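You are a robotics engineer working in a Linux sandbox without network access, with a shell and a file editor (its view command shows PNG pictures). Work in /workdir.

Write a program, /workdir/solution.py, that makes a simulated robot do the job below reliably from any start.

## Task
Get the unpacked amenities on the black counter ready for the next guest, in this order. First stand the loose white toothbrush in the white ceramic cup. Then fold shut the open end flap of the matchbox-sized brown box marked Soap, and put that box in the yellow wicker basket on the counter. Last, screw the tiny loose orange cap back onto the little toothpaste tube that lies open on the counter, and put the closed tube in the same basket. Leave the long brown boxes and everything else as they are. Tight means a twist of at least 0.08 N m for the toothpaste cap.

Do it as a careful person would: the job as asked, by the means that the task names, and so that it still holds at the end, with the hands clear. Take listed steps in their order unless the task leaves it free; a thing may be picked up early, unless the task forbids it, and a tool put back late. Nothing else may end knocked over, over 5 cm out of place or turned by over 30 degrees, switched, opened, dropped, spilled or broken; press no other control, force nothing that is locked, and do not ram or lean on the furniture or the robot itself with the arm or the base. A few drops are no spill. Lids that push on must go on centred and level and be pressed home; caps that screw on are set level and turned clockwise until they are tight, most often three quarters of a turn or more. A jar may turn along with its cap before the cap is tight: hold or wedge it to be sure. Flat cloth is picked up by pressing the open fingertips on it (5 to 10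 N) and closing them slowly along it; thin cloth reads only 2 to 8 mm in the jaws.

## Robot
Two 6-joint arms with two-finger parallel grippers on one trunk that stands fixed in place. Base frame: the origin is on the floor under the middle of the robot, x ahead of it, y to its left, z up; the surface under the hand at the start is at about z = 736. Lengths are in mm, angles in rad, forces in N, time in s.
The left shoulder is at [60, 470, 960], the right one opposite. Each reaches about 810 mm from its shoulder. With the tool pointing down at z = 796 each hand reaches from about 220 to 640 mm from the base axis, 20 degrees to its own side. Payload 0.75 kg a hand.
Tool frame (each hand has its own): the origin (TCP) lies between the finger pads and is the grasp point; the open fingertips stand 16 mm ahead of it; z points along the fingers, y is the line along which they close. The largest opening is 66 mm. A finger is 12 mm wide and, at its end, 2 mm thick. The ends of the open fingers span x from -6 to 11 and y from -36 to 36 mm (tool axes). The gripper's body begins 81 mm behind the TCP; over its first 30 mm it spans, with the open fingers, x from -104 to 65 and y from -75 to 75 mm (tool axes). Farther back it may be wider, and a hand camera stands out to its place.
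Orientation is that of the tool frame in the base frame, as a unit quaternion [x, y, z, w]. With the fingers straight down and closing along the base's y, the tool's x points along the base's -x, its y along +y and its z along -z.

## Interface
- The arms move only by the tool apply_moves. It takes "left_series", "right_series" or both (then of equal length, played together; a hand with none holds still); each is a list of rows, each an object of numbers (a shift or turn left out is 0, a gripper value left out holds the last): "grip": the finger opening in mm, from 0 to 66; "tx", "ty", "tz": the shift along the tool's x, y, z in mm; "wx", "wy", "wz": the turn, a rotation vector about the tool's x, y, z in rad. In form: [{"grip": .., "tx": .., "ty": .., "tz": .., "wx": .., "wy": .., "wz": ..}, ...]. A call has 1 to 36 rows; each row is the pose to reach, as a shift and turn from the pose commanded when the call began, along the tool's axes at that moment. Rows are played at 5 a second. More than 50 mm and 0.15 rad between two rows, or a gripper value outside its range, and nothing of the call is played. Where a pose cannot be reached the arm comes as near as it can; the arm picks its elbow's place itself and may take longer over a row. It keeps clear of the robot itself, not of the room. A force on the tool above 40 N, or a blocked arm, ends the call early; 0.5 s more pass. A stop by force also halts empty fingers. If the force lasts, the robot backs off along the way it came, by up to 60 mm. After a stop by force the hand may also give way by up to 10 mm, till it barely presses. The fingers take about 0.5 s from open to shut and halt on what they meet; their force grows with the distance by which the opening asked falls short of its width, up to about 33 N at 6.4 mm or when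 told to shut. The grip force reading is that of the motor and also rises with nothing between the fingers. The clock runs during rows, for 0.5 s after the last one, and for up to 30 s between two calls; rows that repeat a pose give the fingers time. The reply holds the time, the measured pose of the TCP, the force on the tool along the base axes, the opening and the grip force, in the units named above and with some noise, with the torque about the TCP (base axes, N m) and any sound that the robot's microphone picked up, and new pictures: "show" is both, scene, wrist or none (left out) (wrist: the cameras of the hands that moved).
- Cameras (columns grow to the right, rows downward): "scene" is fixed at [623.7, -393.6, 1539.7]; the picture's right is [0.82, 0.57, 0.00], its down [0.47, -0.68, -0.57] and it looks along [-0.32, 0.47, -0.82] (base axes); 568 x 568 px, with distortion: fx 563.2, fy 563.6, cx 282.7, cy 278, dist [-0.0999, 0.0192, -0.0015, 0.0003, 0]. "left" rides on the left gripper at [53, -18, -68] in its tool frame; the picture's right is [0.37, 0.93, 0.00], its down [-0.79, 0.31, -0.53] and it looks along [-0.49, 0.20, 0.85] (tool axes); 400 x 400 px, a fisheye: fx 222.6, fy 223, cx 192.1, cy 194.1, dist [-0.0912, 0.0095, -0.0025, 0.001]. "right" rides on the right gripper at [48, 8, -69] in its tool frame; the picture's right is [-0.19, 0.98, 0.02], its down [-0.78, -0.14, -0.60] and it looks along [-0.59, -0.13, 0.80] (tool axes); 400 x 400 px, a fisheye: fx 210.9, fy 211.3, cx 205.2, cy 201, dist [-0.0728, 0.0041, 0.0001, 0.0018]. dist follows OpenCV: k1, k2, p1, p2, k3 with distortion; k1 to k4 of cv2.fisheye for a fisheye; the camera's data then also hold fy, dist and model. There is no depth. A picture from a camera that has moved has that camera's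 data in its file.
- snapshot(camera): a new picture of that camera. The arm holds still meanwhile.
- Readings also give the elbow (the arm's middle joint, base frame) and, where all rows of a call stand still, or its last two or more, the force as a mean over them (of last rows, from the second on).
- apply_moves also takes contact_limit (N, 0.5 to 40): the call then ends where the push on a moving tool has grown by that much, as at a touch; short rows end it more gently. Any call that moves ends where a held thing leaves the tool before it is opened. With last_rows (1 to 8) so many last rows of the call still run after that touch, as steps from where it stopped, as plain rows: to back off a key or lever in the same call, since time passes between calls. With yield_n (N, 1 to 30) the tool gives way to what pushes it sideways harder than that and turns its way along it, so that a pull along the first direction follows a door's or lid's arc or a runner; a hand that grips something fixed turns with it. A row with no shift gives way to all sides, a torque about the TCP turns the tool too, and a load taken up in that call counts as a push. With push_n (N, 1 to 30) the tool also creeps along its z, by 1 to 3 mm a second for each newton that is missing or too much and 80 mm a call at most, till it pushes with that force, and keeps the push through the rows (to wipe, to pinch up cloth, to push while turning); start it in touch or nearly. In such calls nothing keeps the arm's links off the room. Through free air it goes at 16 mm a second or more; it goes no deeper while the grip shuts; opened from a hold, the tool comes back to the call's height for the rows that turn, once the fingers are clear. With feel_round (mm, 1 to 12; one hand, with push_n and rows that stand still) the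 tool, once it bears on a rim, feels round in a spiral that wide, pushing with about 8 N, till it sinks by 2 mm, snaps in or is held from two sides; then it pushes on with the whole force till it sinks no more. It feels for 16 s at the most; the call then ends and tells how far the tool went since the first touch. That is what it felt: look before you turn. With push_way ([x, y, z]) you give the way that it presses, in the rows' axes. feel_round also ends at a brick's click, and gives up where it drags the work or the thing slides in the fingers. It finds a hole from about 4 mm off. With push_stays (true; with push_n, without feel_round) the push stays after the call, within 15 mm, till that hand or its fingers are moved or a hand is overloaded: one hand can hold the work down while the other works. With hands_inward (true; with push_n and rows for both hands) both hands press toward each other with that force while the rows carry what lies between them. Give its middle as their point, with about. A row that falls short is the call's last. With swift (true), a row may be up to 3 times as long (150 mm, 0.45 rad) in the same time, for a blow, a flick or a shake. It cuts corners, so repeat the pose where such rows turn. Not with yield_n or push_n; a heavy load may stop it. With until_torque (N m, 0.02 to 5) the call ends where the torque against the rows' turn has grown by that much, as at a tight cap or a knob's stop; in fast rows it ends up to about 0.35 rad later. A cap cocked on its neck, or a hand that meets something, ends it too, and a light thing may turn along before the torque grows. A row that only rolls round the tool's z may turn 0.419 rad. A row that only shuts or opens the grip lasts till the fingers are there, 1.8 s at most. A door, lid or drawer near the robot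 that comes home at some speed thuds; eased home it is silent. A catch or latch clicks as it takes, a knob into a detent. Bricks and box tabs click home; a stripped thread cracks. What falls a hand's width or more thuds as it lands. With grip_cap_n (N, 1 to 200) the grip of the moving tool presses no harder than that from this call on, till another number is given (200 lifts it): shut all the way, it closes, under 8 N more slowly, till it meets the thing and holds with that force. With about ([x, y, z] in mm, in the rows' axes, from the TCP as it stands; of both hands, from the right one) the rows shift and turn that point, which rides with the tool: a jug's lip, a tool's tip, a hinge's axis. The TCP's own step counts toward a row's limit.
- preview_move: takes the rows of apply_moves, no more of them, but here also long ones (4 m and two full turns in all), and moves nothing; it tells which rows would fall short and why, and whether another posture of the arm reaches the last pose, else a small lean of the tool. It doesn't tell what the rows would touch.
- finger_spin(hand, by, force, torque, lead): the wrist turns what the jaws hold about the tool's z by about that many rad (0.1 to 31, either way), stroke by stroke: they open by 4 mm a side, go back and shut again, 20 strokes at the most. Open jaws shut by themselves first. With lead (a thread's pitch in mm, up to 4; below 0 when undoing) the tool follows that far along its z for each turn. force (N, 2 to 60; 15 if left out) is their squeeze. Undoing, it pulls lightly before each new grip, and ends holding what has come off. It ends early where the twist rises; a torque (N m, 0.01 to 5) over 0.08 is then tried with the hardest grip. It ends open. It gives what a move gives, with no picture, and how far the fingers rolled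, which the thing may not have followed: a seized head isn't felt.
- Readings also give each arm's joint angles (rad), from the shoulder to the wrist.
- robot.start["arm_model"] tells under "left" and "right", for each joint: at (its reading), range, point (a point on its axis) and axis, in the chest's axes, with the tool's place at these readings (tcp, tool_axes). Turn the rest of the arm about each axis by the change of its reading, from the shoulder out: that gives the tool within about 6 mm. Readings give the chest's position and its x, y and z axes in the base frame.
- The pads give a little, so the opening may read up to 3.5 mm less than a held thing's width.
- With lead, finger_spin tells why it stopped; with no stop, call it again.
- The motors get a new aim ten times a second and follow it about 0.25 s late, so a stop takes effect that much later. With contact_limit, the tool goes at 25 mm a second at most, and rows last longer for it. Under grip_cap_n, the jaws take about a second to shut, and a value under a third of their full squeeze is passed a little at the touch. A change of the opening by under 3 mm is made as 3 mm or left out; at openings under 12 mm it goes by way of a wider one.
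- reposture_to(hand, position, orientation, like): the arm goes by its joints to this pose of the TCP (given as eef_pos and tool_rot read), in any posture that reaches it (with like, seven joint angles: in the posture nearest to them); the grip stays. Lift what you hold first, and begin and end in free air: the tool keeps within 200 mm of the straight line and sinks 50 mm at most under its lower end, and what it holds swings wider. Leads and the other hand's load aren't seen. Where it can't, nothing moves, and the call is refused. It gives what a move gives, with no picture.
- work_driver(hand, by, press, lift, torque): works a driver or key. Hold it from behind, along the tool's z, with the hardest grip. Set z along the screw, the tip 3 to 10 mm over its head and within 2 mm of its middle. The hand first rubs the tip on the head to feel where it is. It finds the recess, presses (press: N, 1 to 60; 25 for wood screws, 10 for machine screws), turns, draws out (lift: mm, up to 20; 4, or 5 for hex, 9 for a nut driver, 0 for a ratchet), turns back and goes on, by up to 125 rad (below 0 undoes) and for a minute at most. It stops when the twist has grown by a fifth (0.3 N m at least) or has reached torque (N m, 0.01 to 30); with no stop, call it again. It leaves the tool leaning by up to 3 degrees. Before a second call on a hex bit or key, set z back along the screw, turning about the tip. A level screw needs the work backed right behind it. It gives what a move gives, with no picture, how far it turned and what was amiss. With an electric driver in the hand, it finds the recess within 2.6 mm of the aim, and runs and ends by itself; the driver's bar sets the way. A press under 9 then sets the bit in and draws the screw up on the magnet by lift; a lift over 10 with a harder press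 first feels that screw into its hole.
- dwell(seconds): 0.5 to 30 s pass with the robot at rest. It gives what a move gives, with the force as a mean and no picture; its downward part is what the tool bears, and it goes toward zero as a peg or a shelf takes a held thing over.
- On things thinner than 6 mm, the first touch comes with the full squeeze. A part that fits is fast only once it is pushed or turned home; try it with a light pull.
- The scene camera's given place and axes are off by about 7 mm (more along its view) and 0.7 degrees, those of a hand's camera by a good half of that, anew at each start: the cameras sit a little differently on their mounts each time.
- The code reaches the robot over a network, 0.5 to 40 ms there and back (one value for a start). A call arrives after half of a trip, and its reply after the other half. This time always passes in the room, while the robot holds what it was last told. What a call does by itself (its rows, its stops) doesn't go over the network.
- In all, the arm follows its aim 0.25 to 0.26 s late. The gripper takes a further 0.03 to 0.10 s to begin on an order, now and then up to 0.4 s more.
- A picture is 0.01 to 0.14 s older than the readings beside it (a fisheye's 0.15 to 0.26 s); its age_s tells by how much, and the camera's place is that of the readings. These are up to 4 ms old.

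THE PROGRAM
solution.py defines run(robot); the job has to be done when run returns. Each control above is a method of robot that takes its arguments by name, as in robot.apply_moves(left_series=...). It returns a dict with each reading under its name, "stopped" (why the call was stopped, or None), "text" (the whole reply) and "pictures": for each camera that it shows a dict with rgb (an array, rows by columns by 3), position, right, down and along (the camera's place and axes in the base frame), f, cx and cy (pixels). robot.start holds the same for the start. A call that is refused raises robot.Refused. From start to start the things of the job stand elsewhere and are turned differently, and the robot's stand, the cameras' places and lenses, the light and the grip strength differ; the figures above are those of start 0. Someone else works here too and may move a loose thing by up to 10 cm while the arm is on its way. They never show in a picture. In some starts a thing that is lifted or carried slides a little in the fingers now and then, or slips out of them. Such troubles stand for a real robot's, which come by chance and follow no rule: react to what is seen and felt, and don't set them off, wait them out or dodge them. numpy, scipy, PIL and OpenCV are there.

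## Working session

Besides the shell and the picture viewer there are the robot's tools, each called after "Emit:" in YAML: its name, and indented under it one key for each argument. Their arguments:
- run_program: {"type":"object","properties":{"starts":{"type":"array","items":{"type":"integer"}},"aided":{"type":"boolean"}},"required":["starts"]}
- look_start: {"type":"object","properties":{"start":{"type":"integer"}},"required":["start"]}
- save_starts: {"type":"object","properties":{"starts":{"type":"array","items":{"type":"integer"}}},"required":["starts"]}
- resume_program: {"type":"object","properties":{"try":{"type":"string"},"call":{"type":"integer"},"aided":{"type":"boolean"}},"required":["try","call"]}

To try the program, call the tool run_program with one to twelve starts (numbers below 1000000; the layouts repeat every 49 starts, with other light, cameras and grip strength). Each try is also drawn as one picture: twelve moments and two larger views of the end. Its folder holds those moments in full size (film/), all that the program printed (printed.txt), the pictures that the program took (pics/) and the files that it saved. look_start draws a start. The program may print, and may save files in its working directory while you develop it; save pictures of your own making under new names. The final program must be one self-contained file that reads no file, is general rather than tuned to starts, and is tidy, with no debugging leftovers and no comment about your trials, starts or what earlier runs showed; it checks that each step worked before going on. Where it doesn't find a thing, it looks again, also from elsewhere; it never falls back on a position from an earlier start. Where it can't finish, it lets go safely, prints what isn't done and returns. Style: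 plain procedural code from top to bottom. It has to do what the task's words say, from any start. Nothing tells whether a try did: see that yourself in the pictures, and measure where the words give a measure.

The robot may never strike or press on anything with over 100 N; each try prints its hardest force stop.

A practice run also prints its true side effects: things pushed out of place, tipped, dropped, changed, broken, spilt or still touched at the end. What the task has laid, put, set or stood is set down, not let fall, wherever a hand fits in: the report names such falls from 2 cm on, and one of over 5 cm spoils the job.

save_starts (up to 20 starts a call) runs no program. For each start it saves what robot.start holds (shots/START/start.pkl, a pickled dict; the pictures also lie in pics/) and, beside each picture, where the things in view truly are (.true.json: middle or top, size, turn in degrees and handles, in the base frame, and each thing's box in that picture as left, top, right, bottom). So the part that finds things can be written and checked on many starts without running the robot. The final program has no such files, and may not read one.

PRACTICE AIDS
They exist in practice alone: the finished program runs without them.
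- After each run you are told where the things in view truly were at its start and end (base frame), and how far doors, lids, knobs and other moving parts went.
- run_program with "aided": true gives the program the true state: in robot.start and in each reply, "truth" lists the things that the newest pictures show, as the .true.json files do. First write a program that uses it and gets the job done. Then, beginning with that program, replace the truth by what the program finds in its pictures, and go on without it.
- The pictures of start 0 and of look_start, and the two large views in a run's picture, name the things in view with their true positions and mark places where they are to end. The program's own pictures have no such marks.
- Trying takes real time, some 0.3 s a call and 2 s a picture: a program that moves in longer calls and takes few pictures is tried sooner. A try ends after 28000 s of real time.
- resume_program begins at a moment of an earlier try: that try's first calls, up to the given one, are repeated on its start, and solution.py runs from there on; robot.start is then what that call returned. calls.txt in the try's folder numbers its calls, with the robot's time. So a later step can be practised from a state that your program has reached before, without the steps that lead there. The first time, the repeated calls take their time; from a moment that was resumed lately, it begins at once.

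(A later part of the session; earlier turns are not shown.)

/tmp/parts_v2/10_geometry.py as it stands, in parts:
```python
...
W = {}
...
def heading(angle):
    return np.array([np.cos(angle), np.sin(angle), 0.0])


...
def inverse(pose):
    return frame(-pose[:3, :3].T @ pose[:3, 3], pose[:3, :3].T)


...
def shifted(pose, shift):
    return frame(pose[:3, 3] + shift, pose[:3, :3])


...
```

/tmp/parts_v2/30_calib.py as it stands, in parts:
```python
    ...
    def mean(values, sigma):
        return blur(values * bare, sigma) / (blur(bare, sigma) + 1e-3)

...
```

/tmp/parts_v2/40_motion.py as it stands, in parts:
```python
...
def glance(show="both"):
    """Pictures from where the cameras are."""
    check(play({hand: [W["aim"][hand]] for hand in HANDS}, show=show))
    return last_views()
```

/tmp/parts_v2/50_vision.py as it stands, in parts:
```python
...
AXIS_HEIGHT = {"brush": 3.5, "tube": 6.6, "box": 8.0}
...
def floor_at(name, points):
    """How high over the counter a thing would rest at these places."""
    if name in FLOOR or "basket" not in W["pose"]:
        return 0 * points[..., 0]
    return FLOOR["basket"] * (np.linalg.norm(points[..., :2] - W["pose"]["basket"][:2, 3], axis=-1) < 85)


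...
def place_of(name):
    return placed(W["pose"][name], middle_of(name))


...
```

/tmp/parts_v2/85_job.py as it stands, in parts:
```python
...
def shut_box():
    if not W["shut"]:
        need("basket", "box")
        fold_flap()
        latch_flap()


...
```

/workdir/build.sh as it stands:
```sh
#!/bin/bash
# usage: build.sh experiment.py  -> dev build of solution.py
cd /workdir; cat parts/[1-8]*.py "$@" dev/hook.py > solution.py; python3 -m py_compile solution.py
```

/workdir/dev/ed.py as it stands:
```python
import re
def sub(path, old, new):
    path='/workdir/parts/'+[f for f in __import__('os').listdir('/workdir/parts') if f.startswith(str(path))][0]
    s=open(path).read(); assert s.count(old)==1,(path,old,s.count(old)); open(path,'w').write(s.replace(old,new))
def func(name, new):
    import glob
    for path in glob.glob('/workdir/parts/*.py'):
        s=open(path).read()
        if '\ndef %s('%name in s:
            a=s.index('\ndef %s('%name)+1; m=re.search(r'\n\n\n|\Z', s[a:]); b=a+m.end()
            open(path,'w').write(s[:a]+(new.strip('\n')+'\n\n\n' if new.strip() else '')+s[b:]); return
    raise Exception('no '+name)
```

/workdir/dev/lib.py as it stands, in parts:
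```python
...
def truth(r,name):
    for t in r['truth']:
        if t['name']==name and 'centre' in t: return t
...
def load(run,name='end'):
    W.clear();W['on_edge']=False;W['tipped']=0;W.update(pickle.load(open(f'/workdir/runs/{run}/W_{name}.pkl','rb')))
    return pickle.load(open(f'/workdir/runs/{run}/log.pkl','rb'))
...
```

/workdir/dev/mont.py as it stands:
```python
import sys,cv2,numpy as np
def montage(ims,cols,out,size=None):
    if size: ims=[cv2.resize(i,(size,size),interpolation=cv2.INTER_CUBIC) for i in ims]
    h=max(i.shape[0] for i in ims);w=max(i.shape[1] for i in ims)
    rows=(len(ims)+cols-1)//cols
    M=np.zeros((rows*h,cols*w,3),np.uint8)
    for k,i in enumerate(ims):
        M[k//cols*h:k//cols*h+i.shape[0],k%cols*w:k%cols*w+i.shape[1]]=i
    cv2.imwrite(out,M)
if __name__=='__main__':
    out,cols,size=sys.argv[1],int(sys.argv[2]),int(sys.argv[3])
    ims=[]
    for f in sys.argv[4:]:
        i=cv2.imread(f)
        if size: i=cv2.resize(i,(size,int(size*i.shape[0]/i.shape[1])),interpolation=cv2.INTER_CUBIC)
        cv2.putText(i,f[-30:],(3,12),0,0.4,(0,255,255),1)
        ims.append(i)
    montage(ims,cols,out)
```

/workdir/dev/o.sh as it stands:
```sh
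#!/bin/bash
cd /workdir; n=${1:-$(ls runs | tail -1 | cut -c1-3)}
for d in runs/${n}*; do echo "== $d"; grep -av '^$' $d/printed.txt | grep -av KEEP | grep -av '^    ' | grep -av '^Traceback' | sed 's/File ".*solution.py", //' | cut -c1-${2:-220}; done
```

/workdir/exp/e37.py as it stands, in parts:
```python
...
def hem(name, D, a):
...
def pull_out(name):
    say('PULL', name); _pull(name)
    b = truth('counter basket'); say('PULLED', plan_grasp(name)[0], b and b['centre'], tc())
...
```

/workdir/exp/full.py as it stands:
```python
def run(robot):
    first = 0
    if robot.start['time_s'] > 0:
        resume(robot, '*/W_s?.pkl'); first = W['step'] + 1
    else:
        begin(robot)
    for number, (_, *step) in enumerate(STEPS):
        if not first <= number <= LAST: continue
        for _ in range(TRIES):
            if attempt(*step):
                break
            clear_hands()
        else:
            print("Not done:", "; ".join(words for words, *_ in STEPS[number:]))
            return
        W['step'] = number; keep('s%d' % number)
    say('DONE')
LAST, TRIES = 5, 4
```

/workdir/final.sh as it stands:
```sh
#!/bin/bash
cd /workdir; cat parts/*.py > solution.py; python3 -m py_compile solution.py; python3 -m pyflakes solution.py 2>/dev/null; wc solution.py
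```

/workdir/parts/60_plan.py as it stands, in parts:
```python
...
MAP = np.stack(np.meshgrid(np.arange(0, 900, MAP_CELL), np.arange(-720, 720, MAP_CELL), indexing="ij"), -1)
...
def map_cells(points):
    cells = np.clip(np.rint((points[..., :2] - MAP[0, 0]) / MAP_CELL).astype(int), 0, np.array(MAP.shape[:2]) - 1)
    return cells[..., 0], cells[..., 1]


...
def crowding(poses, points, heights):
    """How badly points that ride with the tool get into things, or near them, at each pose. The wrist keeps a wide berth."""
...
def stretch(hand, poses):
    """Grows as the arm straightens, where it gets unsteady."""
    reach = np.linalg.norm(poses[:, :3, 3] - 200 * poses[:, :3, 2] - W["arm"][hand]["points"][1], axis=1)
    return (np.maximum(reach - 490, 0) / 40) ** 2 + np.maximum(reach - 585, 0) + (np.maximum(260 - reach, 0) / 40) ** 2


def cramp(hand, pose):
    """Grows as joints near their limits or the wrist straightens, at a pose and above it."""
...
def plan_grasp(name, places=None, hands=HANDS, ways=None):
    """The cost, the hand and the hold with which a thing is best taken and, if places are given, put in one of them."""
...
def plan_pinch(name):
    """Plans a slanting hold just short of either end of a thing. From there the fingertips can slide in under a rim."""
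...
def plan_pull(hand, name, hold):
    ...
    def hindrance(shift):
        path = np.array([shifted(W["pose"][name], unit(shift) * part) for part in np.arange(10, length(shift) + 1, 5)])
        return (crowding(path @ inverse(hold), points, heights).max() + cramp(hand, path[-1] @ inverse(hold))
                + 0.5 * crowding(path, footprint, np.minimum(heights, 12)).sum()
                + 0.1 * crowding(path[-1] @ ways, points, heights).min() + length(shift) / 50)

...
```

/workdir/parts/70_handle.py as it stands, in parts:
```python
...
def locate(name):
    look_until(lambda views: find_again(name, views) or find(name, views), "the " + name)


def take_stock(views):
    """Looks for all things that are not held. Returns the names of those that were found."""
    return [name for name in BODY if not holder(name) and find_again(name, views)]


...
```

Emit:
run_program:
  starts: [138,62,57,60,72,74]
  aided: true

```text
start 138: the program ran to its end; ended at 370 s after 150 calls; force stops 0; side effects: toothpaste is still touched; toothpaste/cap is still touched; picture: runs/063_start138/film.png
truly, at the start (base frame, mm): toothbrush middle [437.0, -206.0, 735.0], turned 23.0 degrees; toothbrush cup top [648.0, -206.0, 734.0], turned -70.0 degrees; right end flap middle [398.0, 94.0, 752.0], turned to 155.2 degrees (shut 0.0, open 165.0); soap box middle [400.0, 124.0, 736.0], turned -94.0 degrees; counter basket middle [556.0, -41.0, 763.0], turned 9.0 degrees; toothpaste tube middle [430.0, -87.0, 735.0], turned 4.0 degrees; toothpaste cap middle [399.0, -97.0, 734.0], turned -41.0 degrees; toothbrush cup middle [648.0, -206.0, 778.0], turned -70.0 degrees
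truly, at the end (base frame, mm): toothbrush middle [663.0, -208.0, 814.0], turned -5.0 degrees; toothbrush cup top [648.0, -206.0, 734.0], turned -70.0 degrees; right end flap middle [535.0, -109.0, 743.0], turned to -0.0 degrees (shut 0.0, open 165.0); soap box middle [529.0, -84.0, 743.0], turned -78.0 degrees; counter basket middle [560.0, -75.0, 763.0], turned 6.0 degrees; toothpaste tube middle [352.0, 53.0, 833.0], turned 0.0 degrees; toothpaste cap middle [351.0, -35.0, 877.0], turned -168.0 degrees; left end flap middle [524.0, -59.0, 743.0], turned to -0.0 degrees (shut 0.0, open 165.0); shampoo bottle cap middle [660.0, 202.0, 796.0], turned -33.0 degrees; small shampoo bottle middle [660.0, 202.0, 764.0], turned -33.0 degrees; toothbrush cup middle [648.0, -206.0, 778.0], turned -70.0 degrees; body wash bottle cap middle [671.0, 278.0, 796.0], turned -102.0 degrees; small body wash bottle middle [671.0, 278.0, 764.0], turned -102.0 degrees; lotion bottle cap middle [644.0, 337.0, 796.0], turned -9.0 degrees; small lotion bottle middle [644.0, 337.0, 764.0], turned -9.0 degrees; left end flap middle [734.0, -141.0, 734.0], turned to -0.0 degrees (shut 0.0, open 165.0)
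truly, parts that move: right end flap turns from 0 (shut) to 165 (open) degrees: 155.2 at the start, -0 to 155.2 on the way, -0 at the end; left end flap turns from 0 (shut) to 165 (open) degrees: -0 at the start, -0 to -0 on the way, -0 at the end; left end flap turns from 0 (shut) to 165 (open) degrees: -0 at the start, -0 to -0 on the way, -0 at the end; left end flap turns from 0 (shut) to 165 (open) degrees: -0 at the start, -0 to -0 on the way, -0 at the end; right end flap turns from 0 (shut) to 165 (open) degrees: 155.2 at the start, 155.2 to 155.2 on the way, 155.2 at the end; right end flap turns from 0 (shut) to 165 (open) degrees: -0 at the start, -0 to -0 on the way, -0 at the end; spray bottle trigger turns from 0 (shut) to 20 (open) degrees: -0 at the start, -0 to -0 on the way, -0 at the end; right cabinet door turns from 0 (shut) to 100 (open) degrees: 0 at the start, 0 to 0 on the way, 0 at the end

start 62: the program ran to its end; ended at 379 s after 152 calls; force stops 0; side effects: basket was pushed out of place; toothpaste is still touched; toothpaste/cap is still touched; picture: runs/063_start62/film.png
truly, at the start (base frame, mm): toothbrush middle [313.0, -198.0, 748.0], turned 11.0 degrees; toothbrush cup top [534.0, -247.0, 748.0], turned -86.0 degrees; right end flap middle [313.0, 84.0, 763.0], turned to 129.2 degrees (shut 0.0, open 165.0); soap box middle [323.0, 115.0, 750.0], turned -107.0 degrees; counter basket middle [519.0, -17.0, 777.0], turned 136.0 degrees; toothpaste tube middle [339.0, -97.0, 749.0], turned -1.0 degrees; left end flap middle [330.0, 140.0, 749.0], turned to -0.0 degrees (shut 0.0, open 165.0); toothbrush cup middle [534.0, -247.0, 792.0], turned -86.0 degrees; toothpaste cap middle [307.0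, -100.0, 747.0], turned -47.0 degrees; shampoo bottle cap middle [603.0, 159.0, 810.0], turned -102.0 degrees; small shampoo bottle middle [603.0, 159.0, 778.0], turned -102.0 degrees; body wash bottle cap middle [620.0, 224.0, 810.0], turned -30.0 degrees; lotion bottle cap middle [602.0, 293.0, 810.0], turned -68.0 degrees; small body wash bottle middle [620.0, 224.0, 778.0], turned -30.0 degrees; left end flap middle [641.0, -184.0, 747.0], turned to -0.0 degrees (shut 0.0, open 165.0); comb box middle [636.0, -280.0, 747.0], turned 87.0 degrees
truly, at the end (base frame, mm): toothbrush middle [550.0, -251.0, 830.0], turned -2.0 degrees; toothbrush cup top [534.0, -247.0, 748.0], turned -86.0 degrees; soap box middle [445.0, -57.0, 757.0], turned -126.0 degrees; counter basket middle [463.0, -76.0, 777.0], turned 130.0 degrees; toothpaste tube middle [288.0, 30.0, 849.0], turned 1.0 degrees; toothpaste cap middle [293.0, -58.0, 894.0], turned -157.0 degrees; left end flap middle [460.0, -37.0, 756.0], turned to -0.0 degrees (shut 0.0, open 165.0); toothbrush cup middle [534.0, -247.0, 792.0], turned -86.0 degrees; shampoo bottle cap middle [603.0, 159.0, 810.0], turned -102.0 degrees; small shampoo bottle middle [603.0, 159.0, 778.0], turned -102.0 degrees; body wash bottle cap middle [620.0, 224.0, 810.0], turned -30.0 degrees; small body wash bottle middle [620.0, 224.0, 778.0], turned -30.0 degrees; left end flap middle [641.0, -184.0, 747.0], turned to -0.0 degrees (shut 0.0, open 165.0); lotion bottle cap middle [602.0, 293.0, 810.0], turned -68.0 degrees; small lotion bottle middle [602.0, 293.0, 778.0], turned -68.0 degrees; comb box middle [636.0, -280.0, 747.0], turned 87.0 degrees
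truly, parts that move: right end flap turns from 0 (shut) to 165 (open) degrees: 129.2 at the start, -0 to 129.2 on the way, -0 at the end; left end flap turns from 0 (shut) to 165 (open) degrees: -0 at the start, -0 to -0 on the way, -0 at the end; left end flap turns from 0 (shut) to 165 (open) degrees: -0 at the start, -0 to -0 on the way, -0 at the end; left end flap turns from 0 (shut) to 165 (open) degrees: -0 at the start, -0 to -0 on the way, -0 at the end; right end flap turns from 0 (shut) to 165 (open) degrees: 129.2 at the start, 129.2 to 129.2 on the way, 129.2 at the end; right end flap turns from 0 (shut) to 165 (open) degrees: -0 at the start, -0 to -0 on the way, -0 at the end; spray bottle trigger turns from 0 (shut) to 20 (open) degrees: -0 at the start, -0 to -0 on the way, -0 at the end; right end flap turns from 0 (shut) to 165 (open) degrees: -0 at the start, -0 to -0 on the way, -0 at the end

start 57: the program ran to its end; ended at 256 s after 103 calls; force stops 0; side effects: toothpaste is still touched; toothpaste/cap is still touched; picture: runs/063_start57/film.png
truly, at the start (base frame, mm): toothbrush middle [387.0, -154.0, 740.0], turned -8.0 degrees; toothbrush cup top [585.0, -196.0, 739.0], turned -100.0 degrees; right end flap middle [352.0, 120.0, 755.0], turned to 129.3 degrees (shut 0.0, open 165.0); soap box middle [345.0, 152.0, 741.0], turned -78.0 degrees; counter basket middle [524.0, 1.0, 768.0], turned -170.0 degrees; toothpaste tube middle [359.0, -57.0, 740.0], turned 4.0 degrees; toothpaste cap middle [324.0, -70.0, 739.0], turned -75.0 degrees; shampoo bottle cap middle [589.0, 228.0, 801.0], turned -93.0 degrees; toothbrush cup middle [585.0, -196.0, 783.0], turned -100.0 degrees; body wash bottle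 cap middle [600.0, 309.0, 801.0], turned -98.0 degrees; small shampoo bottle middle [589.0, 228.0, 769.0], turned -93.0 degrees; lotion bottle cap middle [595.0, 361.0, 801.0], turned -5.0 degrees; small body wash bottle middle [600.0, 309.0, 769.0], turned -98.0 degrees; small lotion bottle middle [595.0, 361.0, 769.0], turned -5.0 degrees
truly, at the end (base frame, mm): toothbrush middle [601.0, -195.0, 820.0], turned 6.0 degrees; toothbrush cup top [585.0, -196.0, 739.0], turned -100.0 degrees; right end flap middle [529.0, 27.0, 748.0], turned to -0.0 degrees (shut 0.0, open 165.0); soap box middle [504.0, 20.0, 748.0], turned 15.0 degrees; counter basket middle [524.0, 1.0, 768.0], turned -170.0 degrees; toothpaste tube middle [349.0, 55.0, 839.0], turned 1.0 degrees; toothpaste cap middle [348.0, -30.0, 886.0], turned 177.0 degrees; left end flap middle [480.0, 13.0, 748.0], turned to -0.0 degrees (shut 0.0, open 165.0); shampoo bottle cap middle [589.0, 228.0, 801.0], turned -93.0 degrees; toothbrush cup middle [585.0, -196.0, 783.0], turned -100.0 degrees; small shampoo bottle middle [589.0, 228.0, 769.0], turned -93.0 degrees; body wash bottle cap middle [600.0, 309.0, 801.0], turned -98.0 degrees; small body wash bottle middle [600.0, 309.0, 769.0], turned -98.0 degrees; lotion bottle cap middle [595.0, 361.0, 801.0], turned -5.0 degrees; comb box middle [668.0, -215.0, 739.0], turned 96.0 degrees; small lotion bottle middle [595.0, 361.0, 769.0], turned -5.0 degrees
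truly, parts that move: right end flap turns from 0 (shut) to 165 (open) degrees: 129.3 at the start, -0 to 129.3 on the way, -0 at the end; left end flap turns from 0 (shut) to 165 (open) degrees: -0 at the start, -0 to -0 on the way, -0 at the end; right end flap turns from 0 (shut) to 165 (open) degrees: 129.3 at the start, 129.3 to 129.3 on the way, 129.3 at the end; right end flap turns from 0 (shut) to 165 (open) degrees: -0 at the start, -0 to -0 on the way, -0 at the end; left end flap turns from 0 (shut) to 165 (open) degrees: -0 at the start, -0 to -0 on the way, -0 at the end; left end flap turns from 0 (shut) to 165 (open) degrees: -0 at the start, -0 to -0 on the way, -0 at the end; spray bottle trigger turns from 0 (shut) to 20 (open) degrees: -0 at the start, -0 to -0 on the way, -0 at the end; right end flap turns from 0 (shut) to 165 (open) degrees: -0 at the start, -0 to -0 on the way, -0 at the end

start 60: the program ran to its end; ended at 392 s after 158 calls; force stops 0; side effects: toothpaste is still touched; toothpaste/cap is still touched; picture: runs/063_start60/film.png
truly, at the start (base frame, mm): toothbrush middle [381.0, -254.0, 739.0], turned 4.0 degrees; toothbrush cup top [604.0, -304.0, 739.0], turned -77.0 degrees; right end flap middle [396.0, 30.0, 756.0], turned to 147.4 degrees (shut 0.0, open 165.0); soap box middle [404.0, 59.0, 741.0], turned -105.0 degrees; counter basket middle [557.0, -76.0, 768.0], turned -97.0 degrees; toothpaste tube middle [397.0, -141.0, 740.0], turned -3.0 degrees; toothpaste cap middle [360.0, -160.0, 739.0], turned -128.0 degrees; toothbrush cup middle [604.0, -304.0, 783.0], turned -77.0 degrees; shampoo bottle cap middle [664.0, 119.0, 801.0], turned -80.0 degrees; small shampoo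 bottle middle [664.0, 119.0, 769.0], turned -80.0 degrees; body wash bottle cap middle [694.0, 178.0, 801.0], turned -113.0 degrees; lotion bottle cap middle [664.0, 242.0, 801.0], turned -36.0 degrees; small body wash bottle middle [694.0, 178.0, 769.0], turned -113.0 degrees; small lotion bottle middle [664.0, 242.0, 769.0], turned -36.0 degrees
truly, at the end (base frame, mm): toothbrush middle [619.0, -307.0, 819.0], turned -10.0 degrees; toothbrush cup top [604.0, -304.0, 739.0], turned -77.0 degrees; right end flap middle [488.0, -124.0, 747.0], turned to -0.0 degrees (shut 0.0, open 165.0); soap box middle [513.0, -132.0, 748.0], turned 162.0 degrees; counter basket middle [526.0, -105.0, 768.0], turned -100.0 degrees; toothpaste tube middle [339.0, 53.0, 838.0], turned 0.0 degrees; toothpaste cap middle [339.0, -33.0, 882.0], turned 133.0 degrees; left end flap middle [537.0, -140.0, 747.0], turned to -0.0 degrees (shut 0.0, open 165.0); shampoo bottle cap middle [664.0, 119.0, 801.0], turned -80.0 degrees; small shampoo bottle middle [664.0, 119.0, 769.0], turned -80.0 degrees; lotion bottle cap middle [664.0, 242.0, 801.0], turned -36.0 degrees; body wash bottle cap middle [694.0, 178.0, 801.0], turned -113.0 degrees; small lotion bottle middle [664.0, 242.0, 769.0], turned -36.0 degrees; small body wash bottle middle [694.0, 178.0, 769.0], turned -113.0 degrees; toothbrush cup middle [604.0, -304.0, 783.0], turned -77.0 degrees; left end flap middle [699.0, -230.0, 738.0], turned to -0.0 degrees (shut 0.0, open 165.0)
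truly, parts that move: right end flap turns from 0 (shut) to 165 (open) degrees: 147.4 at the start, -0 to 147.4 on the way, -0 at the end; left end flap turns from 0 (shut) to 165 (open) degrees: -0 at the start, -0 to -0 on the way, -0 at the end; left end flap turns from 0 (shut) to 165 (open) degrees: -0 at the start, -0 to -0 on the way, -0 at the end; left end flap turns from 0 (shut) to 165 (open) degrees: -0 at the start, -0 to -0 on the way, -0 at the end; spray bottle trigger turns from 0 (shut) to 20 (open) degrees: -0 at the start, -0 to -0 on the way, -0 at the end; right end flap turns from 0 (shut) to 165 (open) degrees: -0 at the start, -0 to -0 on the way, -0 at the end; left end flap turns from 0 (shut) to 165 (open) degrees: -0 at the start, -0 to -0 on the way, -0 at the end; right end flap turns from 0 (shut) to 165 (open) degrees: -0 at the start, -0 to -0 on the way, -0 at the end

start 72: the program ran to its end; ended at 309 s after 123 calls; force stops 0; side effects: toothpaste is still touched; toothpaste/cap is still touched; picture: runs/063_start72/film.png
truly, at the start (base frame, mm): toothbrush middle [403.0, -250.0, 746.0], turned -167.0 degrees; right end flap middle [395.0, 51.0, 759.0], turned to 115.4 degrees (shut 0.0, open 165.0); soap box middle [386.0, 84.0, 748.0], turned -75.0 degrees; counter basket middle [562.0, -31.0, 775.0], turned -76.0 degrees; toothpaste tube middle [400.0, -114.0, 746.0], turned -2.0 degrees; toothpaste cap middle [357.0, -133.0, 745.0], turned -72.0 degrees; shampoo bottle cap middle [663.0, 142.0, 808.0], turned -67.0 degrees; small shampoo bottle middle [663.0, 142.0, 776.0], turned -67.0 degrees; body wash bottle cap middle [680.0, 199.0, 808.0], turned -22.0 degrees; small body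 wash bottle middle [680.0, 199.0, 776.0], turned -22.0 degrees; lotion bottle cap middle [672.0, 282.0, 808.0], turned -65.0 degrees; toothbrush cup middle [602.0, -284.0, 790.0], turned -110.0 degrees; small lotion bottle middle [672.0, 282.0, 776.0], turned -65.0 degrees
truly, at the end (base frame, mm): toothbrush middle [614.0, -294.0, 828.0], turned -32.0 degrees; toothbrush cup top [602.0, -284.0, 746.0], turned -110.0 degrees; right end flap middle [529.0, -15.0, 754.0], turned to -0.0 degrees (shut 0.0, open 165.0); soap box middle [551.0, -3.0, 755.0], turned -150.0 degrees; counter basket middle [562.0, -31.0, 775.0], turned -76.0 degrees; toothpaste tube middle [346.0, 56.0, 842.0], turned 1.0 degrees; toothpaste cap middle [349.0, -27.0, 891.0], turned 177.0 degrees; shampoo bottle cap middle [663.0, 142.0, 808.0], turned -67.0 degrees; small shampoo bottle middle [663.0, 142.0, 776.0], turned -67.0 degrees; body wash bottle cap middle [680.0, 199.0, 808.0], turned -22.0 degrees; small body wash bottle middle [680.0, 199.0, 776.0], turned -22.0 degrees; toothbrush cup middle [602.0, -284.0, 790.0], turned -110.0 degrees; lotion bottle cap middle [672.0, 282.0, 808.0], turned -65.0 degrees; small lotion bottle middle [672.0, 282.0, 776.0], turned -65.0 degrees; left end flap middle [697.0, -200.0, 745.0], turned to -0.0 degrees (shut 0.0, open 165.0)
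truly, parts that move: right end flap turns from 0 (shut) to 165 (open) degrees: 115.4 at the start, -0 to 115.4 on the way, -0 at the end; right end flap turns from 0 (shut) to 165 (open) degrees: 115.4 at the start, 115.4 to 115.4 on the way, 115.4 at the end; right end flap turns from 0 (shut) to 165 (open) degrees: -0 at the start, -0 to -0 on the way, -0 at the end; left end flap turns from 0 (shut) to 165 (open) degrees: -0 at the start, -0 to -0 on the way, -0 at the end; left end flap turns from 0 (shut) to 165 (open) degrees: -0 at the start, -0 to -0 on the way, -0 at the end; left end flap turns from 0 (shut) to 165 (open) degrees: -0 at the start, -0 to -0 on the way, -0 at the end; left end flap turns from 0 (shut) to 165 (open) degrees: -0 at the start, -0 to -0 on the way, -0 at the end; spray bottle trigger turns from 0 (shut) to 20 (open) degrees: -0 at the start, -0 to -0 on the way, -0 at the end

start 74: the program ran to its end; ended at 253 s after 103 calls; force stops 0; side effects: toothpaste is still touched; toothpaste/cap is still touched; picture: runs/063_start74/film.png
truly, at the start (base frame, mm): toothbrush middle [355.0, -149.0, 747.0], turned -6.0 degrees; toothbrush cup top [616.0, -237.0, 747.0], turned -81.0 degrees; right end flap middle [410.0, 93.0, 760.0], turned to 115.1 degrees (shut 0.0, open 165.0); soap box middle [402.0, 126.0, 749.0], turned -76.0 degrees; counter basket middle [569.0, 22.0, 776.0], turned -23.0 degrees; toothpaste tube middle [403.0, -71.0, 747.0], turned -4.0 degrees; toothpaste cap middle [371.0, -96.0, 746.0], turned -136.0 degrees; left end flap middle [396.0, 150.0, 748.0], turned to -0.0 degrees (shut 0.0, open 165.0); toothbrush cup middle [616.0, -237.0, 791.0], turned -81.0 degrees
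truly, at the end (base frame, mm): toothbrush middle [631.0, -241.0, 826.0], turned -15.0 degrees; toothbrush cup top [616.0, -237.0, 747.0], turned -81.0 degrees; right end flap middle [527.0, 9.0, 755.0], turned to -0.0 degrees (shut 0.0, open 165.0); soap box middle [540.0, 30.0, 756.0], turned -121.0 degrees; counter basket middle [569.0, 22.0, 776.0], turned -23.0 degrees; toothpaste tube middle [346.0, 51.0, 849.0], turned 1.0 degrees; toothpaste cap middle [348.0, -35.0, 892.0], turned 128.0 degrees; left end flap middle [553.0, 52.0, 755.0], turned to -0.0 degrees (shut 0.0, open 165.0); toothbrush cup middle [616.0, -237.0, 791.0], turned -81.0 degrees; shampoo bottle cap middle [672.0, 173.0, 809.0], turned -79.0 degrees; small shampoo bottle middle [672.0, 173.0, 777.0], turned -79.0 degrees; body wash bottle cap middle [689.0, 251.0, 809.0], turned -39.0 degrees; left end flap middle [698.0, -178.0, 746.0], turned to -0.0 degrees (shut 0.0, open 165.0); small body wash bottle middle [689.0, 251.0, 777.0], turned -39.0 degrees; lotion bottle cap middle [682.0, 318.0, 809.0], turned -55.0 degrees; small lotion bottle middle [682.0, 318.0, 777.0], turned -55.0 degrees
truly, parts that move: right end flap turns from 0 (shut) to 165 (open) degrees: 115.1 at the start, -0 to 115.1 on the way, -0 at the end; left end flap turns from 0 (shut) to 165 (open) degrees: -0 at the start, -0 to -0 on the way, -0 at the end; right end flap turns from 0 (shut) to 165 (open) degrees: 115.1 at the start, 115.1 to 115.1 on the way, 115.1 at the end; left end flap turns from 0 (shut) to 165 (open) degrees: -0 at the start, -0 to -0 on the way, -0 at the end; left end flap turns from 0 (shut) to 165 (open) degrees: -0 at the start, -0 to -0 on the way, -0 at the end; right end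 flap turns from 0 (shut) to 165 (open) degrees: -0 at the start, -0 to -0 on the way, -0 at the end; top drawer slides from 0 (shut) to 380 (open) mm: 0 at the start, 0 to 0 on the way, 0 at the end; middle drawer slides from 0 (shut) to 380 (open) mm: 0 at the start, 0 to 0 on the way, 0 at the end
```

```bash
cd /workdir && dev/o.sh | grep -v "line [0-9]*, in\|Enough\|in cup True\|click"
```

```text
== runs/063_start138
['tube', 'cap', 'box', 'cup', 'basket']
[89 t=224] HEMMED tube 130.2761191605957 [560.0, -75.0, 763.0] 6.0 25.0 tube [430.0, -87.0, 735.0] 4.0/90 cap [399.0, -97.0, 734.0] -41.0/0 d=32.6
[90 t=225] PULL tube
[102 t=252] PULLED 2.664380602139373 [560.0, -75.0, 763.0] tube [439.0, -129.0, 735.0] -16.0/90 cap [399.0, -97.0, 734.0] -41.0/0 d=51.2
  cap 0 True
[150 t=370] DONE so far tube [352.0, 53.0, 833.0] 0.0/62 cap [351.0, -35.0, 877.0] -168.0/62 d=98.4
== runs/063_start57
[66 t=168] Trouble: a pose is out of the right arm's reach
  cap 0 True
[103 t=256] DONE so far tube [349.0, 55.0, 839.0] 1.0/62 cap [348.0, -30.0, 886.0] 177.0/62 d=97.1
== runs/063_start60
  in cup False
['tube', 'cap', 'box', 'cup', 'basket']
[96 t=244] HEMMED tube 120.66215091722785 [514.0, -106.0, 768.0] -100.0 25.0 tube [397.0, -141.0, 740.0] -3.0/90 cap [360.0, -160.0, 739.0] -128.0/0 d=41.6
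[97 t=245] PULL tube
[110 t=274] PULLED 0.7316631151946839 [526.0, -105.0, 768.0] tube [393.0, -181.0, 740.0] -25.0/90 cap [360.0, -160.0, 739.0] -128.0/0 d=39.1
  cap 0 True
[158 t=392] DONE so far tube [339.0, 53.0, 838.0] 0.0/62 cap [339.0, -33.0, 882.0] 133.0/62 d=96.6
== runs/063_start62
[17 t=65] Trouble: the brush is no longer under the hand
  in cup False
['tube', 'cap', 'box', 'cup', 'basket']
[90 t=229] HEMMED tube 124.42467026842722 [463.0, -76.0, 777.0] 130.0 25.0 tube [339.0, -97.0, 749.0] -1.0/90 cap [307.0, -100.0, 747.0] -47.0/0 d=32.2
[91 t=231] PULL tube
[104 t=258] PULLED 0.6123401931965158 [463.0, -76.0, 777.0] tube [337.0, -139.0, 749.0] -10.0/90 cap [307.0, -100.0, 747.0] -47.0/0 d=49.2
  cap 0 True
[152 t=379] DONE so far tube [288.0, 30.0, 849.0] 1.0/62 cap [293.0, -58.0, 894.0] -157.0/62 d=99.0
== runs/063_start72
  in cup False
[71 t=185] Trouble: a pose is out of the right arm's reach
  cap 0 True
[123 t=308] DONE so far tube [346.0, 56.0, 842.0] 1.0/62 cap [349.0, -27.0, 891.0] 177.0/61 d=96.4
== runs/063_start74
[66 t=167] Trouble: a pose is out of the left arm's reach
  cap 0 True
[103 t=253] DONE so far tube [346.0, 51.0, 849.0] 1.0/62 cap [348.0, -35.0, 892.0] 128.0/62 d=96.2
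```

```bash
cd /workdir && python - <<'E'
exec(open('dev/lib.py').read())
for run,name,a,b in(('063_start60','counter basket',96,111),('063_start62','toothbrush',12,22)):
    L=load(run);print(run,[(i,truth(r,name)['centre'][:2],round(r['right_opening'])) for i,(_,_,r) in enumerate(L) if a<=i<=b and 'truth' in r and truth(r,name)])
S=pickle.load(open('/tmp/states.pkl','rb'));o=[]
for lay,(w,t) in sorted(S.items()):
    W.clear();W.update(on_edge=False);W.update(w);j=map_cells(np.array([300,-60.]))[1]
    o.append((lay,int(MAP[np.argmax(w['bare'][:,j-40:j+60].mean(1)>.6),0,0]),int(place_of('tube')[0])))
print(o)
E
```

```text
063_start60 [(96, [514.0, -106.0], 66), (97, [514.0, -106.0], 66), (98, [514.0, -106.0], 66), (99, [514.0, -106.0], 66), (100, [514.0, -106.0], 66), (101, [514.0, -106.0], 66), (102, [514.0, -106.0], 32), (103, [514.0, -106.0], 32), (104, [514.0, -106.0], 32), (105, [514.0, -106.0], 32), (106, [526.0, -105.0], 12), (107, [526.0, -105.0], 12), (108, [526.0, -105.0], 32), (109, [526.0, -105.0], 32), (110, [526.0, -105.0], 32), (111, [526.0, -105.0], 66)]
063_start62 [(12, [313.0, -198.0], 66), (13, [313.0, -198.0], 66), (14, [313.0, -198.0], 66), (15, [313.0, -198.0], 66), (16, [350.0, -234.0], 66), (17, [350.0, -234.0], 66), (18, [350.0, -234.0], 66), (19, [350.0, -234.0], 66), (20, [350.0, -234.0], 66), (21, [350.0, -234.0], 66), (22, [350.0, -234.0], 66)]
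[(0, 180, 341), (1, 216, 401), (2, 246, 428), (3, 210, 409), (4, 180, 362), (5, 210, 395), (6, 180, 340), (7, 180, 373), (8, 180, 361), (9, 231, 424), (10, 219, 416), (11, 228, 408), (12, 213, 402), (13, 180, 339), (14, 189, 388), (15, 228, 411), (16, 204, 395), (17, 180, 359), (18, 231, 416), (19, 180, 372), (20, 180, 347), (21, 216, 410), (22, 180, 343), (23, 216, 400), (24, 222, 410), (25, 222, 406), (26, 207, 389), (27, 180, 348), (28, 180, 334), (29, 222, 417), (30, 225, 408), (31, 192, 384), (32, 204, 383), (33, 180, 342), (34, 237, 412), (35, 180, 366)]
```

```bash
cd /workdir && python - <<'E'
exec(open('dev/ed.py').read())
func('need','''
def hemmed_in(name):
    """Whether a thing lies on the counter without room for a proper hold, but with room for a pinch."""
    if name not in AXIS_HEIGHT or floor_at(name, place_of(name)):
        return False
    cost = plan_grasp(name)[0]
    return cost > 12 and plan_pinch(name)[0] < cost


def need(*names):
    """Makes sure of where these things are, and that there is room to take them."""
    found = take_stock(glance())
    for name in itertools.filterfalse(holder, names):
        if name not in found:
            locate(name)
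        for _ in range(3):
            if not hemmed_in(name):
                break
            pull_out(name)
''')
sub(60,'''        return (crowding(path @ inverse(hold), points, heights).max() + cramp(hand, path[-1] @ inverse(hold))
''','''        poses = path @ inverse(hold)
        return (crowding(poses, points, heights).max() + stretch(hand, poses)[-1] + cramp(hand, poses[-1])
''')
E
cat > exp/e38.py <<'E'
def shut_hemmed():
    if not W.get('hemmed'):
        W['hemmed'] = True
        take_stock(glance())
        for a in np.arange(-.4, -1.4, -.1):
            keepb = W['pose']['basket']
            W['pose']['basket'] = shifted(keepb, (place_of('box') + 138 * heading(a) - place_of('basket')) * (1, 1, 0))
            c = plan_grasp('box')[0]; W['pose']['basket'] = keepb
            if c > 20: break
        hem('box', 136, a - .05)
    shut_box()
STEPS = STEPS[:2] + (('box', shut_hemmed),) + STEPS[3:4]
E
./build.sh exp/full.py exp/e37.py exp/e38.py; grep -a "KEEP s1" runs/05[5-8]*/printed.txt | awk -F'[_/:]' '{s=$3; sub("start","",s); if (s%49==0||s%49==6||s%49==17) print}'
```

```text
runs/055_start3436/printed.txt:[33 t=112] KEEP s1
runs/055_start490/printed.txt:[31 t=102] KEEP s1
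runs/056_start8837/printed.txt:[31 t=102] KEEP s1
```

Emit:
resume_program:
  try: "055_start3436"
  call: 33
  aided: true

```text
start 3436: the program ran to its end; ended at 280 s after 75 calls; force stops 0; side effects: basket was pushed out of place; picture: runs/064_start3436/film.png
truly, at the start (base frame, mm): toothbrush middle [374.0, -133.0, 750.0], turned -148.0 degrees; toothbrush cup top [554.0, -174.0, 749.0], turned -97.0 degrees; right end flap middle [331.0, 138.0, 762.0], turned to 111.4 degrees (shut 0.0, open 165.0); soap box middle [334.0, 172.0, 751.0], turned -96.0 degrees; counter basket middle [499.0, 41.0, 778.0], turned -90.0 degrees; toothpaste tube middle [338.0, -33.0, 750.0], turned 1.0 degrees; toothpaste cap middle [309.0, -60.0, 749.0], turned -53.0 degrees; toothbrush cup middle [554.0, -174.0, 793.0], turned -97.0 degrees; shampoo bottle cap middle [604.0, 229.0, 811.0], turned -85.0 degrees; comb box middle [640.0, -210.0, 749.0], turned 89.0 degrees; small shampoo bottle middle [604.0, 229.0, 779.0], turned -85.0 degrees; body wash bottle cap middle [610.0, 317.0, 811.0], turned -115.0 degrees; lotion bottle cap middle [600.0, 374.0, 811.0], turned -119.0 degrees; small steel bin middle [578.0, -412.0, 835.0], turned -137.0 degrees
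truly, at the end (base frame, mm): toothbrush middle [570.0, -175.0, 829.0], turned -5.0 degrees; toothbrush cup top [554.0, -174.0, 749.0], turned -97.0 degrees; right end flap middle [376.0, 32.0, 758.0], turned to -0.0 degrees (shut 0.0, open 165.0); soap box middle [376.0, 58.0, 758.0], turned -90.0 degrees; counter basket middle [406.0, 48.0, 778.0], turned -92.0 degrees; toothpaste tube middle [333.0, -36.0, 750.0], turned 24.0 degrees; left end flap middle [376.0, 83.0, 758.0], turned to -0.0 degrees (shut 0.0, open 165.0); toothpaste cap middle [309.0, -60.0, 749.0], turned -53.0 degrees; toothbrush cup middle [554.0, -174.0, 793.0], turned -97.0 degrees; shampoo bottle cap middle [604.0, 229.0, 811.0], turned -85.0 degrees; small steel bin middle [578.0, -412.0, 835.0], turned -137.0 degrees; body wash bottle cap middle [610.0, 317.0, 811.0], turned -115.0 degrees; lotion bottle cap middle [600.0, 374.0, 811.0], turned -119.0 degrees; small shampoo bottle middle [604.0, 229.0, 779.0], turned -85.0 degrees; small body wash bottle middle [610.0, 317.0, 779.0], turned -115.0 degrees; small lotion bottle middle [600.0, 374.0, 779.0], turned -119.0 degrees
truly, parts that move: right end flap turns from 0 (shut) to 165 (open) degrees: 111.4 at the start, -0 to 111.4 on the way, -0 at the end; spray bottle trigger turns from 0 (shut) to 20 (open) degrees: -0 at the start, -0 to -0 on the way, -0 at the end; left end flap turns from 0 (shut) to 165 (open) degrees: -0 at the start, -0 to -0 on the way, -0 at the end
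```

```bash
cd /workdir && dev/o.sh
```

```text
== runs/064_start3436
['tube', 'cap', 'cup', 'basket']
[13 t=145] HEMMED box 139.08030973663267 [402.0, 51.0, 778.0] -91.0 25.0 tube [333.0, -36.0, 750.0] 24.0/90 cap [309.0, -60.0, 749.0] -53.0/0 d=34.0
[21 t=169] Trouble: no hand can get at the box
[30 t=187] PULL box
[43 t=216] PULLED 0.7577331081009209 [406.0, 48.0, 778.0] tube [333.0, -36.0, 750.0] 24.0/90 cap [309.0, -60.0, 749.0] -53.0/0 d=34.0
  [65] {'heard': 'click'}
[75 t=280] DONE
```

```bash
cd /workdir; ./final.sh && cp solution.py /tmp/final_v3.py && rm -f final_v2.py.txt; diff /tmp/final_v2.py solution.py; awk 'length>132' solution.py | wc -l
```

```text
 1751 10033 76678 solution.py
863a864
> SLIDE_IN = 15.0
1044a1046,1073
> def plan_pinch(name):
>     """Plans a slanting hold just short of either end of a thing. From there the fingertips can slide in under a rim."""
>     pose, heights, points = W["pose"][name], relief(name), hand_points(OPEN[name])
>     reach, ways = np.ptp(body_of(name)[..., 2]) / 2 - 10, []
>     for outward, slant, pitch in itertools.product((pose[:3, 2], -pose[:3, 2]), np.linspace(-0.6, 0.6, 7), (-0.7, 0.85)):
>         yaw = angle_about(EZ, EX, -outward) + slant
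>         pinch = grasp(place_of(name) + reach * outward, W["counter"] + 1, yaw + np.pi * (pitch < 0), pitch, 2.5)
>         ways.append((inverse(shifted(pinch, -SLIDE_IN * heading(yaw))) @ pose,
>                      10 * slant ** 2 + crowding(pinch[None], points[points[:, 2] < -25], heights)[0]))
>     return plan_grasp(name, ways=ways)
> 
> 
> def plan_pull(hand, name, hold):
>     """The shift along the counter that has a clear path and leaves the most room to take a thing."""
>     heights, points, ways = relief(name), hand_points(OPEN[name]), np.array([inverse(way) for way, _ in holds(name)])
>     low, high = corners_of(name).min(0) - 3, corners_of(name).max(0) + 3
>     footprint = block([0], np.linspace(low[1], high[1], 5), np.linspace(low[2], high[2], 12))
> 
>     def hindrance(shift):
>         path = np.array([shifted(W["pose"][name], unit(shift) * part) for part in np.arange(10, length(shift) + 1, 5)])
>         poses = path @ inverse(hold)
>         return (crowding(poses, points, heights).max() + stretch(hand, poses)[-1] + cramp(hand, poses[-1])
>                 + 0.5 * crowding(path, footprint, np.minimum(heights, 12)).sum()
>                 + 0.1 * crowding(path[-1] @ ways, points, heights).min() + length(shift) / 50)
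> 
>     return min((far * heading(yaw) for far in (45, 75) for yaw in np.radians(range(0, 360, 10))), key=hindrance)
> 
> 
1144,1151d1172
< def need(*names):
<     """Makes sure of where these things are."""
<     found = take_stock(glance())
<     for name in names:
<         if name not in found and not holder(name):
<             locate(name)
< 
< 
1282a1304,1339
> def pull_out(name):
>     """Pinches the end of a thing that lies hemmed in, and pulls it into the open."""
>     hand, hold = hover_over(name, lambda: plan_pinch(name))
>     come_down(hand, name, hold, (40, 20, 9, 2))
>     pose = W["pose"][name] @ inverse(hold)
>     pinch = shifted(pose, SLIDE_IN * unit(pose[:3, 2] * (1, 1, 0)))
>     end = shifted(pinch, plan_pull(hand, name, hold) + 2 * EZ)
>     slide(hand, pinch, step=4)
>     set_grip(hand, 0, 6)
>     slide(hand, end, step=5, free=False)
>     set_grip(hand, OPEN[name])
>     slide(hand, shifted(end, EZ * 70))
>     locate(name)
>     take_stock(last_views())
> 
> 
> def hemmed_in(name):
>     """Whether a thing lies on the counter without room for a proper hold, but with room for a pinch."""
>     if name not in AXIS_HEIGHT or floor_at(name, place_of(name)):
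>         return False
>     cost = plan_grasp(name)[0]
>     return cost > 12 and plan_pinch(name)[0] < cost
> 
> 
> def need(*names):
>     """Makes sure of where these things are, and that there is room to take them."""
>     found = take_stock(glance())
>     for name in itertools.filterfalse(holder, names):
>         if name not in found:
>             locate(name)
>         for _ in range(3):
>             if not hemmed_in(name):
>                 break
>             pull_out(name)
> 
> 
1423c1480
<         need("cap")
---
>         need("tube", "cap")
1
```

Emit:
run_program:
  starts: [48,187,92,20620,30024,40021,50018,60015,70013,80010,90008,100005]

```text
start 48: the simulator could not run this start; take another

start 187: the simulator could not run this start; take another

start 92: the simulator could not run this start; take another

start 20620: the simulator could not run this start; take another

start 30024: the simulator could not run this start; take another

start 40021: the simulator could not run this start; take another

start 50018: the simulator could not run this start; take another

start 60015: the simulator could not run this start; take another

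start 70013: the simulator could not run this start; take another

start 80010: the simulator could not run this start; take another

start 90008: the simulator could not run this start; take another

start 100005: the simulator could not run this start; take another
```

```bash
cd /workdir; df -h /workdir /tmp; df -i /workdir | tail -1; du -sh runs shots; ls runs | tail -4; free -m | head -2; ps aux --sort=-%cpu | head -4 | cut -c1-150; python -c "import solution; print('imports fine')"
```

```text
Filesystem      Size  Used Avail Use% Mounted on
/dev/vda        252G   47G   35G  58% /
/dev/vda        252G   47G   35G  58% /
/dev/vda       16777216 60814 16716402    1% /
43G	runs
55M	shots
065_start70013
065_start80010
065_start90008
065_start92
               total        used        free      shared  buff/cache   available
Mem:            3984         387        3061          13         787        3596
USER       PID %CPU %MEM    VSZ   RSS TTY      STAT START   TIME COMMAND
root      9479  0.3  0.0      0     0 ?        I    16:20   0:46 [kdamond.0]
root         1  0.3  0.3  67296 14900 ?        S<Ll 07:42   2:39 /process_api --firecracker-init --addr 0.0.0.0:2024 --max-ws-buffer-size 32768 --bloc
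imports fine
```

```bash
cd /workdir && ls -la runs/065_start48 runs/065_start92; cat runs/065_start48/printed.txt 2>/dev/null | head; find runs -name '*.pkl' -printf '%s\n' | awk '{s+=$1} END {print NR, s/1e9, "GB in my pickles"}'
```

```text
runs/065_start48:
total 92
drwxr-xr-x   4 agent agent  4096 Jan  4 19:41 .
drwxr-xr-x 193 agent agent  4096 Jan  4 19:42 ..
drwxr-xr-x   2 agent agent  4096 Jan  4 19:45 .link
drwxr-xr-x   2 agent agent  4096 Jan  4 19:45 pics
-rw-r--r--   1 agent agent     0 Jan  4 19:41 printed.txt
-rw-r--r--   1 agent agent 76678 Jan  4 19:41 solution.py

runs/065_start92:
total 92
drwxr-xr-x   4 agent agent  4096 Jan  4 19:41 .
drwxr-xr-x 193 agent agent  4096 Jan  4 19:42 ..
drwxr-xr-x   2 agent agent  4096 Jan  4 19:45 .link
drwxr-xr-x   2 agent agent  4096 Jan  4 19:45 pics
-rw-r--r--   1 agent agent     0 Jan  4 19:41 printed.txt
-rw-r--r--   1 agent agent 76678 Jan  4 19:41 solution.py
876 41.3541 GB in my pickles
```

Emit:
run_program:
  starts: [97]

```text
start 97: the program ran to its end; ended at 399 s after 194 calls; force stops 0; side effects: none; picture: runs/066_start97/film.png
truly, at the start (base frame, mm): toothbrush middle [362.0, -161.0, 743.0], turned -27.0 degrees; toothbrush cup top [606.0, -173.0, 743.0], turned -74.0 degrees; right end flap middle [344.0, 131.0, 759.0], turned to 139.3 degrees (shut 0.0, open 165.0); soap box middle [348.0, 162.0, 745.0], turned -97.0 degrees; counter basket middle [529.0, 88.0, 772.0], turned 71.0 degrees; toothpaste tube middle [383.0, -41.0, 744.0], turned 6.0 degrees; toothpaste cap middle [349.0, -56.0, 743.0], turned -92.0 degrees; toothbrush cup middle [606.0, -173.0, 787.0], turned -74.0 degrees; shampoo bottle cap middle [624.0, 263.0, 805.0], turned -109.0 degrees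; body wash bottle cap middle [615.0, 332.0, 805.0], turned -109.0 degrees; comb box middle [692.0, -190.0, 742.0], turned 94.0 degrees; lotion bottle cap middle [593.0, 393.0, 805.0], turned -70.0 degrees; small shampoo bottle middle [624.0, 263.0, 773.0], turned -109.0 degrees
truly, at the end (base frame, mm): toothbrush middle [621.0, -172.0, 823.0], turned 9.0 degrees; toothbrush cup top [606.0, -173.0, 743.0], turned -74.0 degrees; right end flap middle [495.0, 72.0, 751.0], turned to -0.0 degrees (shut 0.0, open 165.0); soap box middle [502.0, 96.0, 752.0], turned -105.0 degrees; counter basket middle [529.0, 88.0, 772.0], turned 71.0 degrees; toothpaste tube middle [558.0, 106.0, 751.0], turned 15.0 degrees; shampoo bottle cap middle [624.0, 263.0, 805.0], turned -109.0 degrees; body wash bottle cap middle [615.0, 332.0, 805.0], turned -109.0 degrees; lotion bottle cap middle [593.0, 393.0, 805.0], turned -70.0 degrees; toothbrush cup middle [606.0, -173.0, 787.0], turned -74.0 degrees; small steel bin middle [589.0, -439.0, 820.0], turned -25.0 degrees; small shampoo bottle middle [624.0, 263.0, 773.0], turned -109.0 degrees; small body wash bottle middle [615.0, 332.0, 773.0], turned -109.0 degrees; small lotion bottle middle [593.0, 393.0, 773.0], turned -70.0 degrees; toothpaste cap middle [566.0, 74.0, 751.0], turned 15.0 degrees
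truly, parts that move: right end flap turns from 0 (shut) to 165 (open) degrees: 139.3 at the start, -0 to 139.3 on the way, -0 at the end; left end flap turns from 0 (shut) to 165 (open) degrees: -0 at the start, -0 to -0 on the way, -0 at the end; left end flap turns from 0 (shut) to 165 (open) degrees: -0 at the start, -0 to -0 on the way, -0 at the end; left end flap turns from 0 (shut) to 165 (open) degrees: -0 at the start, -0 to -0 on the way, -0 at the end; right end flap turns from 0 (shut) to 165 (open) degrees: 139.3 at the start, 139.3 to 139.3 on the way, 139.3 at the end; right end flap turns from 0 (shut) to 165 (open) degrees: -0 at the start, -0 to -0 on the way, -0 at the end; left end flap turns from 0 (shut) to 165 (open) degrees: -0 at the start, -0 to -0 on the way, -0 at the end; spray bottle trigger turns from 0 (shut) to 20 (open) degrees: -0 at the start, -0 to -0 on the way, -0 at the end
The toothbrush stands in the cup; the shut soap box and the closed tube lie in the basket.
```

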